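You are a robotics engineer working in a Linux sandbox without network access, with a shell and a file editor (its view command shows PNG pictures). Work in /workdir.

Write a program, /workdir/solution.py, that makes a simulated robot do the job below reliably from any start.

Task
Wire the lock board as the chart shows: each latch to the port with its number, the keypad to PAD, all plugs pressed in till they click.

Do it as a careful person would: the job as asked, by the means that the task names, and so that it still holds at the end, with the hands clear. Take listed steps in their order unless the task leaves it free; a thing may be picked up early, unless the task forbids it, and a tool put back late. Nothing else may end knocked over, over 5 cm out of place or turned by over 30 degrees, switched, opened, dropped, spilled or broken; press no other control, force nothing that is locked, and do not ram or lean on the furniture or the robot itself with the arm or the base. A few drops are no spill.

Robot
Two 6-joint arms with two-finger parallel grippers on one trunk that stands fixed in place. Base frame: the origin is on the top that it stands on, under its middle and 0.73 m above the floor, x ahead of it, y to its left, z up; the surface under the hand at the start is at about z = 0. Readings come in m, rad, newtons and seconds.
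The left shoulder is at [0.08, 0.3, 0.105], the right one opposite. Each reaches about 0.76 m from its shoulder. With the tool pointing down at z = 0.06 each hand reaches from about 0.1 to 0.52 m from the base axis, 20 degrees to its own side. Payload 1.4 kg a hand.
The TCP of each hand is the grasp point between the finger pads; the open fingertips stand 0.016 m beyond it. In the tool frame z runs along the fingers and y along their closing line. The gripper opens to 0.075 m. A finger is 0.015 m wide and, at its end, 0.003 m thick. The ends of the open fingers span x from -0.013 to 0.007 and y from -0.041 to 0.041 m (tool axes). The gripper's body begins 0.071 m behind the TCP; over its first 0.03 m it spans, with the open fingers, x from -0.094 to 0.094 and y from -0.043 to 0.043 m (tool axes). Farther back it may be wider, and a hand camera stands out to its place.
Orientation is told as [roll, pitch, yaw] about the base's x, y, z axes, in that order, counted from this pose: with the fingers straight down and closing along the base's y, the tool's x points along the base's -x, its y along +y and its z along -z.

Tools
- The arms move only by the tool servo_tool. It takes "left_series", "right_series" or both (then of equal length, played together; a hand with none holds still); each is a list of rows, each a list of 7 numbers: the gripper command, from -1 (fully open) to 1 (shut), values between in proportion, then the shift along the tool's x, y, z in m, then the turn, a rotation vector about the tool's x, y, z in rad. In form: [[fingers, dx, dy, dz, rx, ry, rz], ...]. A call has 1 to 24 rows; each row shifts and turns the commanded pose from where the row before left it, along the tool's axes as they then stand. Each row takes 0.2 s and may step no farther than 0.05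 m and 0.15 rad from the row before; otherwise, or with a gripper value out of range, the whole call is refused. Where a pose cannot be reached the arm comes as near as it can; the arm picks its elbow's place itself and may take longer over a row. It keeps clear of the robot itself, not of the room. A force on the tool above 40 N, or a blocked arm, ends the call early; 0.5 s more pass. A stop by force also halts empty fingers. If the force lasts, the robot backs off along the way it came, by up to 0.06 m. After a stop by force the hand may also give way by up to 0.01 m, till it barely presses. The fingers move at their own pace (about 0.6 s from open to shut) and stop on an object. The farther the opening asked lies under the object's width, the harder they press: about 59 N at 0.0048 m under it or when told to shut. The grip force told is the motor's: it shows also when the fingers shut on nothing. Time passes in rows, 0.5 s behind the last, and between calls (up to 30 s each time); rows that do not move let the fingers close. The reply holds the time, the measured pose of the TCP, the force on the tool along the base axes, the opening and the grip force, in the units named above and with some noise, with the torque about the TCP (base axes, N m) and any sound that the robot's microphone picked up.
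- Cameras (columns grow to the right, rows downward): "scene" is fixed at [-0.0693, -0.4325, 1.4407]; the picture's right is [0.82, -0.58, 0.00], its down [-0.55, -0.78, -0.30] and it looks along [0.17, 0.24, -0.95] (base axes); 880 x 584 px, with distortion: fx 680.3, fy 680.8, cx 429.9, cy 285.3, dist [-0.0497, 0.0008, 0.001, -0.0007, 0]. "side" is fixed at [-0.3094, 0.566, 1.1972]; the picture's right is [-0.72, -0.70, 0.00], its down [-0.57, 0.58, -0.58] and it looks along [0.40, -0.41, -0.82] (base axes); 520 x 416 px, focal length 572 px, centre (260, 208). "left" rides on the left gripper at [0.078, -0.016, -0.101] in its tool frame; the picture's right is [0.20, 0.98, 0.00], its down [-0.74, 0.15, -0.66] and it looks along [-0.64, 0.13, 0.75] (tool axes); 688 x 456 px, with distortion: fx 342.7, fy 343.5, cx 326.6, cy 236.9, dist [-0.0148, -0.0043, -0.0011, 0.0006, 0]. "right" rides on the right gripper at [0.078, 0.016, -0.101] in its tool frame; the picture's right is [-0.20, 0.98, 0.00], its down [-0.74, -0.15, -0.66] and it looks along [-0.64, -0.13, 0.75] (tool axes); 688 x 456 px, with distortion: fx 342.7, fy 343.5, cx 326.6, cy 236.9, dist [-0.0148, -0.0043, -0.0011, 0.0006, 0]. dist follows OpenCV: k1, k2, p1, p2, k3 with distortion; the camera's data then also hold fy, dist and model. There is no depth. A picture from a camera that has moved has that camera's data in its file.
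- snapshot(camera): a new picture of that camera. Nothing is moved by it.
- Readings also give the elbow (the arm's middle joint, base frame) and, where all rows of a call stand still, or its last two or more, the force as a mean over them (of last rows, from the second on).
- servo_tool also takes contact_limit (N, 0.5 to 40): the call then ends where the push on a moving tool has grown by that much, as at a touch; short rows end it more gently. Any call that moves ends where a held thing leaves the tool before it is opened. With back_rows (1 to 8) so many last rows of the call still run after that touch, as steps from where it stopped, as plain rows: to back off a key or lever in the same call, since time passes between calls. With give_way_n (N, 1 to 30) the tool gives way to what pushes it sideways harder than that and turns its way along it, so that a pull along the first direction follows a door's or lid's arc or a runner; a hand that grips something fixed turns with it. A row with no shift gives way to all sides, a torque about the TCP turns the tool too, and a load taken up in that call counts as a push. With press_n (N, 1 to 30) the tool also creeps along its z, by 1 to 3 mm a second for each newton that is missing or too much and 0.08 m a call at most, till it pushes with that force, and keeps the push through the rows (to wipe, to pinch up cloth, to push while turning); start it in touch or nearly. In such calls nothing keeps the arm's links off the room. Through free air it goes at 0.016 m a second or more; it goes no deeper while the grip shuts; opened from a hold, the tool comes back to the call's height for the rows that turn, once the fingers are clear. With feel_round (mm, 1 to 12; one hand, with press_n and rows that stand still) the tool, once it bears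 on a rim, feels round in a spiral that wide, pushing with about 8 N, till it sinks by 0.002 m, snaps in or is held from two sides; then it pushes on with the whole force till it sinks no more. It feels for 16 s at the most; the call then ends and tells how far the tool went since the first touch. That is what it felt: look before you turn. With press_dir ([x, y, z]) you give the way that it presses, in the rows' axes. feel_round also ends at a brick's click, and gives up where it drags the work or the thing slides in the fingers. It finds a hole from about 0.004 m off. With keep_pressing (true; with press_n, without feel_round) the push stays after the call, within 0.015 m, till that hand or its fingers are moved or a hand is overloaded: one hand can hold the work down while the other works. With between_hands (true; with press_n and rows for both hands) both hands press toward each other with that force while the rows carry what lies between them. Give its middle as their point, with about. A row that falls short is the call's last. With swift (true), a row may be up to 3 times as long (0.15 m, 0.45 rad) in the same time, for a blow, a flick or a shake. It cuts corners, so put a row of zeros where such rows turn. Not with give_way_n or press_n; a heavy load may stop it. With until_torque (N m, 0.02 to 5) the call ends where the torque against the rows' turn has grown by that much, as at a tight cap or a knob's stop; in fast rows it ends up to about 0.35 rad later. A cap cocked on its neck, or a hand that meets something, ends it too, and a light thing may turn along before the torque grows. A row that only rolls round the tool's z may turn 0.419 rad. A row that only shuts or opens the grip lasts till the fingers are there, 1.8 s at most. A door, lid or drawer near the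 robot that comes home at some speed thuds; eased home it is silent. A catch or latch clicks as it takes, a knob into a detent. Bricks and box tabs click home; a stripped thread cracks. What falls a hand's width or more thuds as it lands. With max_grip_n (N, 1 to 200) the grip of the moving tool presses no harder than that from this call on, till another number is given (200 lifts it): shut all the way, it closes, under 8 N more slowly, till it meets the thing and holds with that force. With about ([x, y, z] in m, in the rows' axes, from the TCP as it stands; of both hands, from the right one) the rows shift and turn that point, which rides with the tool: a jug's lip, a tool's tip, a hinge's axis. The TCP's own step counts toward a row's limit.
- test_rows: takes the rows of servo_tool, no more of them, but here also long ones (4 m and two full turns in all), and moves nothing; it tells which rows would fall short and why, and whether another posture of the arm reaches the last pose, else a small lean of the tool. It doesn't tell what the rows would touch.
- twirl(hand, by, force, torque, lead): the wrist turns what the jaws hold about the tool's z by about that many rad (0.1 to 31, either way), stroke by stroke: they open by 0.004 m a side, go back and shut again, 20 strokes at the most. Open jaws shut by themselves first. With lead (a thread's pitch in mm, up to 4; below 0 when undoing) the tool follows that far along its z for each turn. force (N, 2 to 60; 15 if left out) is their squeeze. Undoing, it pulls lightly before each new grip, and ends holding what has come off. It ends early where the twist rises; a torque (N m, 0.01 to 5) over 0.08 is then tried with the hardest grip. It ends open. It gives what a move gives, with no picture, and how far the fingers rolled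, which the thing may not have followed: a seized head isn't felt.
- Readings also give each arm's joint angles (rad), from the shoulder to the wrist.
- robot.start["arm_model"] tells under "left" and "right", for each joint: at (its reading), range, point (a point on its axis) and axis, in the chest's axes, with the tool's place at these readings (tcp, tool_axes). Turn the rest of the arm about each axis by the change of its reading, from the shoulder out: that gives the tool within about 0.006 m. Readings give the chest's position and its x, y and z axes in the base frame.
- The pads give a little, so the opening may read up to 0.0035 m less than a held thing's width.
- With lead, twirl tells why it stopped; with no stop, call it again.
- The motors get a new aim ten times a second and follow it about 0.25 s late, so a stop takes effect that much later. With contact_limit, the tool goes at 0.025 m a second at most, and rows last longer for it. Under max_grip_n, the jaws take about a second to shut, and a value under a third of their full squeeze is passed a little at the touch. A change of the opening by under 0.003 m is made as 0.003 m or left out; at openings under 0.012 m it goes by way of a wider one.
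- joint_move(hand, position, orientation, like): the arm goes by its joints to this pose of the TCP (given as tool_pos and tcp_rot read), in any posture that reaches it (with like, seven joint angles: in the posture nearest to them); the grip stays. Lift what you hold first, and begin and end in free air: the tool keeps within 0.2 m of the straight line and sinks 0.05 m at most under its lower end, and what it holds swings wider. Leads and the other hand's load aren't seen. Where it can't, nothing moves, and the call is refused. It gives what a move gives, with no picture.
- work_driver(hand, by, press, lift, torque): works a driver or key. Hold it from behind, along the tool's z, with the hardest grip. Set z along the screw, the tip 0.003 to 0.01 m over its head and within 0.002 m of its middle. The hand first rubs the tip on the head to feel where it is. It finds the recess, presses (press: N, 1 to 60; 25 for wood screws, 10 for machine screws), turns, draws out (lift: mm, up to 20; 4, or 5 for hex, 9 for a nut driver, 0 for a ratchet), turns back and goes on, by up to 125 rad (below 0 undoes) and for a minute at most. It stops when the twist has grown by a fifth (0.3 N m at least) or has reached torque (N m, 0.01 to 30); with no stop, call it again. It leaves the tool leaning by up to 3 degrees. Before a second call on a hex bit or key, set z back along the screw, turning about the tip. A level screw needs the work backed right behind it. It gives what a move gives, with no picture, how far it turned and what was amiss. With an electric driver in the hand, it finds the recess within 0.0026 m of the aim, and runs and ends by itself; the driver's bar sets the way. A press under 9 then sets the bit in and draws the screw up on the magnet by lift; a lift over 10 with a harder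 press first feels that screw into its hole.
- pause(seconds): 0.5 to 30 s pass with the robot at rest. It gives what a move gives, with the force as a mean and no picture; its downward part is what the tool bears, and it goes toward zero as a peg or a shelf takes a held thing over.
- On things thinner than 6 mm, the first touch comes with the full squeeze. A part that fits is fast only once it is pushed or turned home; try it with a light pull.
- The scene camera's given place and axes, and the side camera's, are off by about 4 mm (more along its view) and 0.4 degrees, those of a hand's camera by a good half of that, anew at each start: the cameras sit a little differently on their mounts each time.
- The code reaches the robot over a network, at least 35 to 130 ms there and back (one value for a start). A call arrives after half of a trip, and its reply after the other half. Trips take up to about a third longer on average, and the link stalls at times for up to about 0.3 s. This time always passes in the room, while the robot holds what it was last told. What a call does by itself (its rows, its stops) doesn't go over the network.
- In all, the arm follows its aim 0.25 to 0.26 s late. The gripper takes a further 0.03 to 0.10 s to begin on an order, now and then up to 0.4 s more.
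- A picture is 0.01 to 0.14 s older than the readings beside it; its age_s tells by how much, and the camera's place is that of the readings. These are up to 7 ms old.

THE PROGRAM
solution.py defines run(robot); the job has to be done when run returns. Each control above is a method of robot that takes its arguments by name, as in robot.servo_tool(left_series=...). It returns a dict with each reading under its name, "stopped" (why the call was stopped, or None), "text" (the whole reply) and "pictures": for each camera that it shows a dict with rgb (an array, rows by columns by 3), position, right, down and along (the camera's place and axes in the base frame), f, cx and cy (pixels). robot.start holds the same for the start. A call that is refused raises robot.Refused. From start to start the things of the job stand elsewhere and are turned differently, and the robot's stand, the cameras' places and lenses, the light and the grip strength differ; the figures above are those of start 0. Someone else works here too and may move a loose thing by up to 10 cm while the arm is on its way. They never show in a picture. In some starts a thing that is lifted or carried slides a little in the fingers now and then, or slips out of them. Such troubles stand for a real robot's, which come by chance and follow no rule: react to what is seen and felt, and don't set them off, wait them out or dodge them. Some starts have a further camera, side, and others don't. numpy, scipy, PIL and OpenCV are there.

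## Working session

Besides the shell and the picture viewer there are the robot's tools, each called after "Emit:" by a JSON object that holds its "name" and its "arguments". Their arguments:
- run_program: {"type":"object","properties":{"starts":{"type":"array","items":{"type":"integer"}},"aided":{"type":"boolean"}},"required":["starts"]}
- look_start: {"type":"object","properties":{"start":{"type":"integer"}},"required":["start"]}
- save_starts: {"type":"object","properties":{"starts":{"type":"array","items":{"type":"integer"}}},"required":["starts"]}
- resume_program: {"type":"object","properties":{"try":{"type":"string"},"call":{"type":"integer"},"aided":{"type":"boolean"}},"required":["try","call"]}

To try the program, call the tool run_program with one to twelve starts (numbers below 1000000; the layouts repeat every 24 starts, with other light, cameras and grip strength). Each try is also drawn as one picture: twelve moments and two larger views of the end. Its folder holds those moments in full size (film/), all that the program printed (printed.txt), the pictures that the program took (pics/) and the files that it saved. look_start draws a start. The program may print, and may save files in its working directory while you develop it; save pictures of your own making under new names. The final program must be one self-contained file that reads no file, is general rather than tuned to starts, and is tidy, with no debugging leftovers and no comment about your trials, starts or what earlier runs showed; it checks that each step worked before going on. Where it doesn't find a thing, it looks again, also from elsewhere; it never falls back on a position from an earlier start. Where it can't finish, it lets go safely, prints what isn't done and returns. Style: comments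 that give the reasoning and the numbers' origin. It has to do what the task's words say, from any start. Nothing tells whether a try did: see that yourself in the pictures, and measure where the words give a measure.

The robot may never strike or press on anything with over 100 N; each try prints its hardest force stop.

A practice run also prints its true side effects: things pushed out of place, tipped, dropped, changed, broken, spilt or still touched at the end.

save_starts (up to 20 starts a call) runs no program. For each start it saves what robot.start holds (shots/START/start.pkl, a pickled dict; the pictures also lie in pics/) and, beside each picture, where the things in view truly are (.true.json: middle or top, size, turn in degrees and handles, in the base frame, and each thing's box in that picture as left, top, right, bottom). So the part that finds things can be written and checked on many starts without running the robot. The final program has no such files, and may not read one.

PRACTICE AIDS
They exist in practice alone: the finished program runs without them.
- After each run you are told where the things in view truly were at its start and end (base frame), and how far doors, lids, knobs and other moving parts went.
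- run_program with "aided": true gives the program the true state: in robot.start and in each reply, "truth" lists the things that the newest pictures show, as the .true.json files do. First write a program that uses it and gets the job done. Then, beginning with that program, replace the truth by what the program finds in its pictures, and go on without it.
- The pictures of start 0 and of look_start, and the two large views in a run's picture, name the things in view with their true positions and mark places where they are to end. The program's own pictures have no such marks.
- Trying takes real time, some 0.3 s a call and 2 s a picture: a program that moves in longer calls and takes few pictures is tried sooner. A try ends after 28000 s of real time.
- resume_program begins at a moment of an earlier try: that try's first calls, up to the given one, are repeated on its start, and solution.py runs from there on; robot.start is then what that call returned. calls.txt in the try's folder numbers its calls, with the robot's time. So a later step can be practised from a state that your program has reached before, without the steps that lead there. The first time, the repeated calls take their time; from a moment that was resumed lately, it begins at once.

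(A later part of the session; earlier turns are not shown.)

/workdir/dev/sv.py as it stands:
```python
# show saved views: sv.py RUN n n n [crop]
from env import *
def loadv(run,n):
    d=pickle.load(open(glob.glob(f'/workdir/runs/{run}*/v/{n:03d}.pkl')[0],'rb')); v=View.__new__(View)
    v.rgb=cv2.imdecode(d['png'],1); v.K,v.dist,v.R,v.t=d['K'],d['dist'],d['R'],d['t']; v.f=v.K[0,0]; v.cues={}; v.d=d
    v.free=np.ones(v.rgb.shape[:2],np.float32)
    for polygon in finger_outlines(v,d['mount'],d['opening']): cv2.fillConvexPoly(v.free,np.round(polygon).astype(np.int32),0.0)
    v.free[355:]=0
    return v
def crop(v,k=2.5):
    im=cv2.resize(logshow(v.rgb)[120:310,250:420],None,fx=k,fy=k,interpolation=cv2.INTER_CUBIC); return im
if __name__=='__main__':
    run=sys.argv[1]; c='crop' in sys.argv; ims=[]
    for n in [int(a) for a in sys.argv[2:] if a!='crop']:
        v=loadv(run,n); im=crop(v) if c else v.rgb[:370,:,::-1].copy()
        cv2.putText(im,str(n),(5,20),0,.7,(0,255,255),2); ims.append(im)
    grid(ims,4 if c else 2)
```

```bash
cd /workdir; cut -c1-200 runs/023_start20/log.txt | head -100
```

```text
[   3    5.1 w   7] plate [394.3 -45.8  18. ] 0.0 chart (np.float64(-270.0), np.float64(180.0)) spots 116 mounts [array([  79.1,  -14.5, -101.9]), array([  79.2,   16.3, -102.1])]
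[   3    5.1 w   7] === CONNECT blue keypad None
[   5    9.1 w  12]   v1 right [ -24.3 -106.7  175.2] f91 t31 r-2 marks 16 d[-12.2  -3.    0.6]
[   7   12.9 w  17]   v2 right [ -43.8 -418.6  156.7] f150 t-15 r0 marks 0 d[0. 0. 0.]
[   7   12.9 w  17]     plugs (0.0s) b[ -47.3 -489.5    1.8] hd-152 tl90 q0.92; b[ -24.8 -532.5    2.6] hd-152 tl90 q0.92
[   7   12.9 w  18]   best of 2: 9.8 b[ -47.3 -489.5    1.8] hd-152 tl90 q0.92 right [ -48.3 -490.    12.3] f-152 t5 r0
[   9   17.3 w  23]   v3 right [ -46.3 -488.    68.3] f-152 t5 r0 marks 0 d[0. 0. 0.]
[   9   17.3 w  23]     plugs (0.0s) b[ -29.3 -528.2    4.6] hd-151 tl91 q0.92; b[ -51.9 -485.6    3.6] hd-152 tl90 q0.91
[   9   17.3 w  23]     track b[ -51.9 -485.6    3.6] hd-152 tl90 q0.91 
[   9   17.3 w  23]     grasp 4.8 [ -52.8 -486.    14.1] f-152 t5 r0 (x-2.0 y0.0 z10.4 a85)
[  11   19.2 w  26]   v4 right [ -51.4 -487.    33. ] f-152 t6 r-0 marks 0 d[0. 0. 0.]
[  11   19.2 w  26]     track b[ -51.5 -484.7    3.1] hd-152 tl91 q0.89 
[  11   19.2 w  26]     grasp 4.8 [ -50.8 -484.2   13.5] f-152 t16 r-1 (x-2.0 y0.0 z10.2 a75)
[  13   20.4 w  28]   v5 right [ -47.  -481.    30.4] f-152 t15 r-1 marks 0 d[0. 0. 0.]
[  13   20.4 w  28]     track b[ -52.3 -482.3    4.4] hd-151 tl91 q0.83 
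[  13   20.4 w  28]     grasp 4.8 [ -51.5 -481.8   14.8] f-151 t16 r-0 (x-2.0 y0.0 z10.2 a75)
[  17   23.8 w  34]   v6 right [ -38.8 -473.3   64.4] f-152 t16 r-0 marks 0 d[0. 0. 0.]
[  17   23.8 w  34]     held (x-1.2 y-0.2 z11.5 a73) q0.89 guess (x-2.0 y0.0 z10.2 a75) open 13.9/52.9 tip [ -62.5 -486.4   52.7] mid [ -40.6 -474.5   53.1] 
[  17   23.8 w  34]   cp
[  17   23.8 w  34]   TURN (x-1.2 y-0.2 z11.5 a73) -> 15 at [-112. -132.   18.] way -90 tilts -21 -10
[  19   27.9 w  47]   v7 right [-109.3 -109.4   62.7] f-90 t-20 r0 marks 22 d[ 2.4  0.9 -0.3]
[  19   27.9 w  47]     held (x-0.4 y-0.1 z10.7 a73) q0.90 guess (x-1.2 y-0.2 z11.5 a73) open 13.9/53.0 tip [-109.4 -125.2   37.5] mid [-109.2 -105.4   52.7] 
[  23   33.0 w  58]   v8 right [-112.4 -116.2   42.1] f-89 t-14 r1 marks 21 d[ 0.1  3.3 -0. ]
[  23   33.0 w  58]     held (x-3.2 y-0.3 z14.0 a62) q0.94 guess (x-0.6 y-0.1 z11.0 a44) open 15.0/4.5 tip [-112.1 -128.3   12.5] mid [-112.2 -109.8   29.3] 
[  25   35.5 w  62]   TURN (x-3.2 y-0.3 z14.0 a62) -> 15 at [-112. -132.   18.] way -90 tilts -10 -10
[  27   36.4 w  65]   v9 right [-112.5 -112.3   65.6] f-90 t-9 r0 marks 18 d[-0.5 -1.7 -0.3]
[  27   36.4 w  65]     held (x-3.2 y-0.3 z13.9 a62) q0.94 guess (x-3.2 y-0.3 z14.0 a62) open 13.9/53.2 tip [-112.2 -126.7   37.1] mid [-112.1 -106.9   52.4] 
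[  31   41.5 w  78]   v10 right [-111.8 -120.2   43.9] f-89 t-14 r0 marks 21 d[ 0.4  2.6 -0.4]
[  31   41.5 w  78]     held (x-3.9 y-0.2 z13.7 a52) q0.90 guess (x-4.3 y-0.3 z12.7 a38) open 15.0/5.7 tip [-111.5 -128.8   11.9] mid [-111.7 -113.2   31.5] 
[  33   44.1 w  82]   TURN (x-3.9 y-0.2 z13.7 a52) -> 15 at [-112. -132.   18.] way -90 tilts -10 -10
[  35   45.0 w  86]   v11 right [-111.4 -115.6   69.2] f-90 t-9 r-0 marks 21 d[-0.6 -1.6  0.3]
[  35   45.0 w  86]     held (x-4.2 y-0.3 z14.3 a53) q0.92 guess (x-3.9 y-0.2 z13.7 a52) open 13.9/52.9 tip [-111.1 -126.4   37.7] mid [-111.1 -109.1   55.8] 
[  41   51.9 w 101]   v12 right [-112.1 -123.6   44.3] f-89 t-13 r0 marks 22 d[ 0.2  2.1 -0.4]
[  41   51.9 w 101]     held (x-6.1 y-0.4 z15.8 a43) q0.88 guess (x-5.2 y-0.3 z13.1 a34) open 15.0/5.0 tip [-111.7 -126.6    8.7] mid [-111.8 -114.1   30.4] 
[  43   53.2 w 105]   v13 right [-110.5 -136.5   44.8] f-90 t-12 r-0 marks 21 d[ 1.  -0.3 -0.1]
[  43   53.2 w 105]     held (x-10.8 y-0.0 z16.0 a20) q0.83 guess (x-5.2 y-0.3 z13.1 a34) open 15.0/5.3 tip [-110.4 -126.1    6.7] mid [-110.5 -122.5   31.4] 
[  45   55.5 w 110]   RECOVER <run_path>.Setback: the plug does not turn in the fingers
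[  50   62.8 w 123] === CONNECT blue keypad None
[  50   62.8 w 123]   best of 0: inf
[  54   68.2 w 130]   v14 right [ -45.8 -353.3  156. ] f180 t-14 r0 marks 4 d[-0.7  1.1  0.4]
[  54   68.2 w 131]     plugs (0.1s) b[ -39.5 -469.8    6.4] hd164 tl93 q0.93; b[ -19.6 -269.8    3. ] hd118 tl89 q0.84
[  56   69.8 w 133]   v15 right [ -96.6 -260.2  156.3] f-180 t-15 r0 marks 15 d[-0.8  0.5 -0.9]
[  56   69.8 w 133]     plugs (0.1s) b[ -17.6 -271.7    2. ] hd118 tl89 q0.84; b[  -4.8 -512.7  -34.7] hd165 tl90 q0.83
[  56   69.8 w 134]   best of 1: 9.6 b[ -17.6 -271.7    2. ] hd118 tl89 q0.84 right [ -16.8 -269.8   12.4] f118 t4 r-9
[  58   73.9 w 138]   v16 right [  -9.3 -269.8   66.8] f118 t3 r-9 marks 0 d[0. 0. 0.]
[  58   73.9 w 138]     plugs (0.0s) b[ -25.1 -275.6    0.2] hd118 tl90 q0.85
[  58   73.9 w 138]     track b[ -25.1 -275.6    0.2] hd118 tl90 q0.85 
[  58   73.9 w 138]     grasp 4.6 [ -24.7 -276.3   10.6] f118 t15 r-0 (x-2.0 y0.0 z10.2 a75)
[  60   75.8 w 141]   v17 right [ -22.  -280.4   28.3] f118 t15 r-0 marks 0 d[0. 0. 0.]
[  60   75.8 w 141]     track b[ -24.  -275.    -7.2] hd119 tl90 q0.81 
[  60   75.8 w 141]     grasp 4.5 [ -23.6 -275.5    3.2] f119 t15 r-1 (x-2.0 y0.0 z10.2 a75)
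[  65   80.2 w 151]   v18 right [ -17.  -288.3   55.2] f118 t15 r-1 marks 0 d[0. 0. 0.]
[  65   80.2 w 151]     held (x4.1 y-0.9 z18.4 a73) q0.79 guess (x-2.0 y0.0 z10.2 a75) open 12.9/53.0 tip [ -34.2 -259.3   37.5] mid [ -22.3 -281.2   38.5] 
[  65   80.2 w 151]   cp
[  65   80.2 w 151]   TURN (x4.1 y-0.9 z18.4 a73) -> 15 at [-112. -132.   18.] way -90 tilts -21 -10
[  68   87.1 w 166]   v19 right [-112.1 -109.1   71.6] f-90 t-20 r0 marks 22 d[ 0.2 -1.6  0. ]
[  68   87.1 w 166]     held (x5.2 y-0.7 z17.5 a70) q0.87 guess (x4.1 y-0.9 z18.4 a73) open 12.9/53.2 tip [-111.6 -127.    37.3] mid [-111.5 -107.9   53.4] 
[  74   94.2 w 181]   v20 right [-112.1 -116.9   50.8] f-89 t-14 r-0 marks 24 d[ 0.5  3.6 -0.2]
[  74   94.2 w 181]     held (x1.3 y-0.3 z23.7 a36) q0.69 guess (x1.3 y-0.7 z19.6 a43) open 13.9/4.6 tip [-111.6 -121.7    4.3] mid [-111.9 -112.3   27.5] 
[  76   95.9 w 186]   v21 right [-111.4 -136.    52.7] f-90 t-12 r0 marks 23 d[ 0.  -0.3 -0.1]
[  76   95.9 w 186]     held (x-7.4 y0.0 z25.3 a17) q0.52 guess (x1.3 y-0.7 z19.6 a43) open 13.9/4.7 tip [-111.4 -125.9    4.5] mid [-111.4 -123.6   29.4] 
[  76   95.9 w 186]     held (x-6.5 y-0.5 z26.7 a28) q0.49 guess (x1.3 y-0.7 z19.6 a43) open 13.9/4.7 tip [-110.9 -131.1    3.8] mid [-110.9 -124.2   27.8] 
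[  78   98.6 w 193]   INSERT keypad (x-7.4 y0.0 z25.3 a17) facing 180
[  80  101.8 w 202]   v22 right [-178.8 -100.8   94.2] f-180 t-17 r-0 marks 32 d[ 0.3 -1.7 -0.4]
[  80  101.8 w 203]     held (x-8.9 y0.0 z28.1 a15) q0.69 guess (x-7.4 y0.0 z25.3 a17) open 12.9/53.2 tip [-161.2 -101.    45. ] mid [-162.1 -100.8   70. ] 
[  82  103.2 w 207]   v23 right [-181.5  -98.2   75.5] f-180 t-15 r-0 marks 29 d[-0.2  0.5 -0.4]
[  82  103.2 w 207]     held (x-9.4 y0.1 z29.1 a15) q0.80 guess (x-8.9 y0.0 z28.1 a15) open 12.9/53.0 tip [-164.6  -98.3   24.9] mid [-164.9  -98.2   49.9] 
[  85  105.9 w 214]       over tip [-0.5  0.1  2.2]
[  86  106.7 w 216]       push tip [-0.9 -1.  -2.3] F [0.3 1.2 1.4] axis [-0.3 -0.4]
[  87  108.3 w 219]       push tip [-2.6 -2.2 -4.5] F [ 0.3  1.4 14.7] axis [-0.7 -0.5]
[  88  109.9 w 223]       push tip [-5.7 -3.9 -8.8] F [ 0.3  0.4 23.1] axis [-1.2 -0.7]
[  89  111.5 w 228]       push tip [-6.9 -3.7 -9.6] F [-0.3 -0.5 29.8] axis [-1.4 -0.7]
[  90  112.6 w 230]       push tip [-1.5 -1.7 -3.6] F [-2.3 -0.9  6.5] axis [-0.2 -0. ]
[  93  114.6 w 236]   v24 right [-181.7  -98.5   75.3] f180 t-14 r-0 marks 29 d[-0.5 -0.3  0.2]
[  93  114.6 w 236]     held (x-9.7 y0.0 z29.6 a15) q0.80 guess (x-9.4 y0.1 z29.1 a15) open 12.9/52.7 tip [-165.3  -98.7   24. ] mid [-165.   -98.6   49. ] 
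[  95  116.7 w 241]       over tip [-0.6  0.5  3.8]
[  96  117.5 w 243]       push tip [ 0.  -0.1 -0.8] F [ 0.7 -0.4  1.1] axis [-0.  -0.2]
[  97  119.1 w 247]       push tip [-2.5 -2.  -4.5] F [-1.3  1.2 14.8] axis [-0.6 -0.5]
[  98  120.7 w 251]       push tip [-5.7 -4.  -8.9] F [-1.2  0.3 23.3] axis [-1.2 -0.8]
[  99  122.4 w 255]       push tip [-6.8 -3.8 -9.7] F [-2.8 -1.7 29.7] axis [-1.4 -0.8]
[ 100  123.4 w 258]       push tip [-1.5 -1.9 -3.7] F [-1.4 -0.9  5.1] axis [-0.1 -0.2]
[ 103  125.4 w 264]   v25 right [-183.   -97.    76.8] f180 t-15 r0 marks 29 d[ 0.4 -1.  -0.4]
[ 103  125.4 w 264]     held (x-9.9 y-0.1 z30.0 a16) q0.80 guess (x-9.7 y0.0 z29.6 a15) open 12.9/52.8 tip [-166.   -97.    25.5] mid [-165.6  -97.1   50.5] 
[ 107  129.0 w 272]       over tip [-1.5 -0.1  3.3]
[ 108  129.8 w 275]       push tip [-1.   1.2 -1.5] F [-0.1 -1.3  0.5] axis [ 0.1 -0.1]
[ 109  131.4 w 278]       push tip [-4.3 -0.6 -4.8] F [-1.  -0.9 12.5] axis [-0.5 -0.3]
[ 110  133.0 w 282]       push tip [-7.  -2.7 -9.3] F [ 0.1  0.6 24.5] axis [-1.2 -0.7]
[ 111  134.7 w 285]       push tip [ -7.9  -2.9 -10.2] F [-0.4  1.4 30.6] axis [-1.1 -0.5]
[ 112  135.7 w 288]       push tip [-2.6 -0.9 -4.2] F [-0.5  3.5  7. ] axis [0.2 0.2]
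[ 115  137.7 w 294]   v26 right [-179.9  -95.5   75.8] f-180 t-16 r-0 marks 30 d[-0.5  0.3  0.1]
[ 115  137.7 w 294]     held (x-10.1 y-0.1 z30.1 a17) q0.78 guess (x-9.9 y-0.1 z30.0 a16) open 12.9/53.0 tip [-162.   -95.5   24.7] mid [-161.8  -95.5   49.7] 
[ 119  141.4 w 301]       over tip [ 1.5 -1.8  2.3]
[ 120  142.2 w 303]       push tip [ 2.9  1.  -1.1] F [ 0.7 -1.5  1.5] axis [ 0.1 -0. ]
[ 121  143.8 w 306]       push tip [-0.1 -0.5 -5. ] F [ 0.9  0.8 15.2] axis [-0.6 -0.2]
[ 122  145.4 w 309]       push tip [-3.3 -2.5 -9.4] F [ 0.5 -0.3 25.1] axis [-1.  -0.5]
[ 123  147.0 w 313]       push tip [ -4.6  -2.4 -10.1] F [-1.1 -2.4 30.3] axis [-1.2 -0.4]
[ 124  148.1 w 315]       push tip [ 1.7 -1.  -4.1] F [-0.2  0.7  6.3] axis [0.  0.2]
[ 125  149.3 w 318]   RECOVER <run_path>.Setback: the plug does not click into keypad
[ 130  157.0 w 332] === CONNECT stop
[ 130  157.0 w 332] END seated []
```

```bash
cd /workdir; cut -c1-200 runs/023_start7/log.txt | head -50; cd dev; python3 sv.py 023_start7 4 5 6 7 8 9
```

```text
[   3    5.5 w   7] plate [402.8 256.5  18. ] 0.0 chart (np.float64(-220.0), np.float64(230.0)) spots 252 mounts [array([  80.8,  -18.6, -107.4]), array([  79.1,   14.7, -100. ])]
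[   3    5.5 w   7] === CONNECT blue keypad None
[   5    9.9 w  13]   v1 right [-109.3 -172.5  167.1] f-119 t-30 r-2 marks 27 d[-4.   0.8 -6.2]
[   7   13.2 w  17]   v2 right [ -93.6 -495.6  157.7] f180 t-15 r-0 marks 0 d[0. 0. 0.]
[   7   13.2 w  17]     plugs (0.0s) b[ -76.5 -535.5   -5.1] hd179 tl90 q0.87; b[ -80.2 -485.3    1.3] hd179 tl90 q0.83
[   7   13.2 w  18]   best of 2: 10.0 b[ -80.2 -485.3    1.3] hd179 tl90 q0.83 right [ -81.2 -485.2   11.8] f179 t5 r-0
[   9   15.3 w  20]   v3 right [ -77.2 -486.1   67.8] f179 t5 r0 marks 0 d[0. 0. 0.]
[   9   15.3 w  20]     track b[ -81.2 -483.3   -0.8] hd180 tl91 q0.93 
[   9   15.3 w  20]     grasp 5.2 [ -82.2 -483.2    9.8] f180 t6 r-0 (x-2.0 y0.0 z10.4 a85)
[  11   16.9 w  22]   v4 right [ -79.9 -481.7   26.7] f180 t6 r-0 marks 0 d[0. 0. 0.]
[  11   16.9 w  22]     track b[ -80.9 -481.8   -0.9] hd-180 tl90 q0.91 
[  11   16.9 w  22]     grasp 5.2 [ -82.  -481.6    9.7] f-180 t5 r-1 (x-2.0 y0.0 z10.4 a85)
[  16   21.2 w  33]   v5 right [ -76.5 -483.2   62.5] f-179 t5 r-2 marks 0 d[0. 0. 0.]
[  16   21.2 w  33]     held (x-1.9 y-0.2 z11.0 a83) q0.86 guess (x-2.0 y0.0 z10.4 a85) open 14.0/56.5 tip [-100.5 -484.1   50.6] mid [ -75.6 -483.7   51.5] 
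[  16   21.2 w  33]   cp
[  16   21.2 w  33]   TURN (x-1.9 y-0.2 z11.0 a83) -> 25 at [-112. -132.   18.] way -90 tilts -31 -20
[  18   26.1 w  48]   v6 right [-112.1 -114.6   60.8] f-90 t-30 r-0 marks 21 d[ 2.8 -0.8 -0.6]
[  18   26.1 w  48]     held (x-2.0 y-0.1 z10.9 a82) q0.87 guess (x-1.9 y-0.2 z11.0 a83) open 14.0/56.7 tip [-112. -127.   37.] mid [-112.  -107.3   52.4] 
[  24   33.0 w  62]   v7 right [-112.3 -134.2   41.2] f-90 t-20 r0 marks 22 d[ 0.8  0.3 -0.6]
[  24   33.0 w  62]     held (x-1.8 y-0.0 z10.1 a83) q0.90 guess (x-2.1 y-0.1 z10.4 a54) open 14.8/5.4 tip [-112.5 -151.4   21.1] mid [-112.3 -129.1   32.4] 
[  26   35.6 w  66]   TURN (x-1.8 y-0.0 z10.1 a83) -> 25 at [-112. -132.   18.] way -90 tilts -31 -20
[  28   36.6 w  70]   v8 right [-117.3 -108.8   58.3] f-90 t-31 r0 marks 20 d[-2.5  1.2 -1.2]
[  28   36.6 w  70]     held (x-1.8 y-0.1 z10.6 a83) q0.92 guess (x-1.8 y-0.0 z10.1 a83) open 14.0/56.9 tip [-117.3 -121.6   34.7] mid [-117.3 -101.9   50.1] 
[  34   43.9 w  86]   v9 right [-110.6 -135.3   41.9] f-90 t-20 r0 marks 22 d[ 2.5 -0.6  0.9]
[  34   43.9 w  86]     held (x-2.0 y-0.1 z10.3 a82) q0.89 guess (x-1.7 y-0.1 z10.2 a54) open 14.8/4.7 tip [-110.7 -151.9   21. ] mid [-110.6 -129.9   32.9] 
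[  36   46.5 w  90]   TURN (x-2.0 y-0.1 z10.3 a82) -> 25 at [-112. -132.   18.] way -90 tilts -30 -20
[  38   48.0 w  94]   v10 right [-113.6 -110.3   63.2] f-90 t-30 r-1 marks 22 d[-2.2  0.2 -1.2]
[  38   48.0 w  94]     held (x-2.3 y-0.1 z11.2 a81) q0.94 guess (x-2.0 y-0.1 z10.3 a82) open 14.0/57.5 tip [-113.2 -122.2   38.9] mid [-113.4 -102.7   54.6] 
[  44   55.0 w 108]   v11 right [-111.7 -135.4   42.5] f-90 t-20 r1 marks 20 d[ 1.9 -0.1  0.8]
[  44   55.0 w 108]     held (x-2.5 y-0.1 z11.4 a80) q0.97 guess (x-2.5 y-0.1 z10.5 a53) open 14.8/5.2 tip [-111.9 -150.5   19.9] mid [-111.6 -129.1   32.7] 
[  46   57.7 w 112]   RECOVER <run_path>.Setback: the plug does not turn in the fingers
[  51   66.5 w 129] === CONNECT blue keypad None
[  51   66.5 w 129]   best of 0: inf
[  55   71.3 w 136]   v12 right [ -60.  -397.2  162.6] f-150 t-16 r1 marks 21 d[-0.3  1.6  3.5]
[  55   71.3 w 136]     plugs (0.0s) b[ -40.2 -264.2    5.1] hd133 tl89 q0.89
[  57   73.2 w 139]   v13 right [-125.2 -502.3  159.9] f-150 t-15 r0 marks 15 d[0.2 1.9 0.4]
[  57   73.2 w 139]     plugs (0.1s) b[ -40.5 -265.4    6.4] hd134 tl90 q0.90; b[ -72.4 -467.2    3.9] hd178 tl89 q0.81
[  57   73.2 w 140]   best of 2: 7.5 b[ -40.5 -265.4    6.4] hd134 tl90 q0.90 right [ -40.1 -265.8   16.8] f134 t15 r0
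[  59   78.5 w 145]   v14 right [ -32.1 -280.4   71.2] f134 t14 r-1 marks 0 d[0. 0. 0.]
[  59   78.5 w 145]     track b[ -43.7 -266.1   -2.8] hd131 tl90 q0.91 
[  59   78.5 w 145]     grasp 4.8 [ -43.4 -266.6    7.6] f131 t15 r0 (x-2.0 y0.0 z10.2 a75)
[  61   80.6 w 148]   v15 right [ -43.2 -267.7   21.6] f131 t15 r-0 marks 0 d[0. 0. 0.]
[  61   80.6 w 148]     track b[ -43.8 -265.     2.1] hd131 tl89 q0.90 
[  61   80.6 w 148]     grasp 4.9 [ -43.2 -265.3   12.5] f131 t14 r-1 (x-2.0 y0.0 z10.2 a75)
[  65   84.3 w 154]   v16 right [ -35.5 -274.5   61.4] f131 t14 r-2 marks 0 d[0. 0. 0.]
[  65   84.3 w 154]     held (x-1.6 y-0.3 z11.3 a74) q0.86 guess (x-2.0 y0.0 z10.2 a75) open 14.0/56.9 tip [ -53.1 -255.1   49.1] mid [ -36.8 -274.    50. ] 
[  65   84.3 w 154]   cp
[  65   84.3 w 154]   TURN (x-1.6 y-0.3 z11.3 a74) -> 25 at [-112. -132.   18.] way -90 tilts -22 -20
[  68   90.8 w 174]   v17 right [-108.6 -108.9   73.7] f-90 t-23 r-1 marks 22 d[ 0.7 -1.3  0. ]
[  68   90.8 w 174]     held (x-1.9 y-0.3 z11.9 a71) q0.70 guess (x-1.6 y-0.3 z11.3 a74) open 14.0/56.6 tip [-108.1 -121.1   46.7] mid [-108.1 -102.6   63.4] 
```

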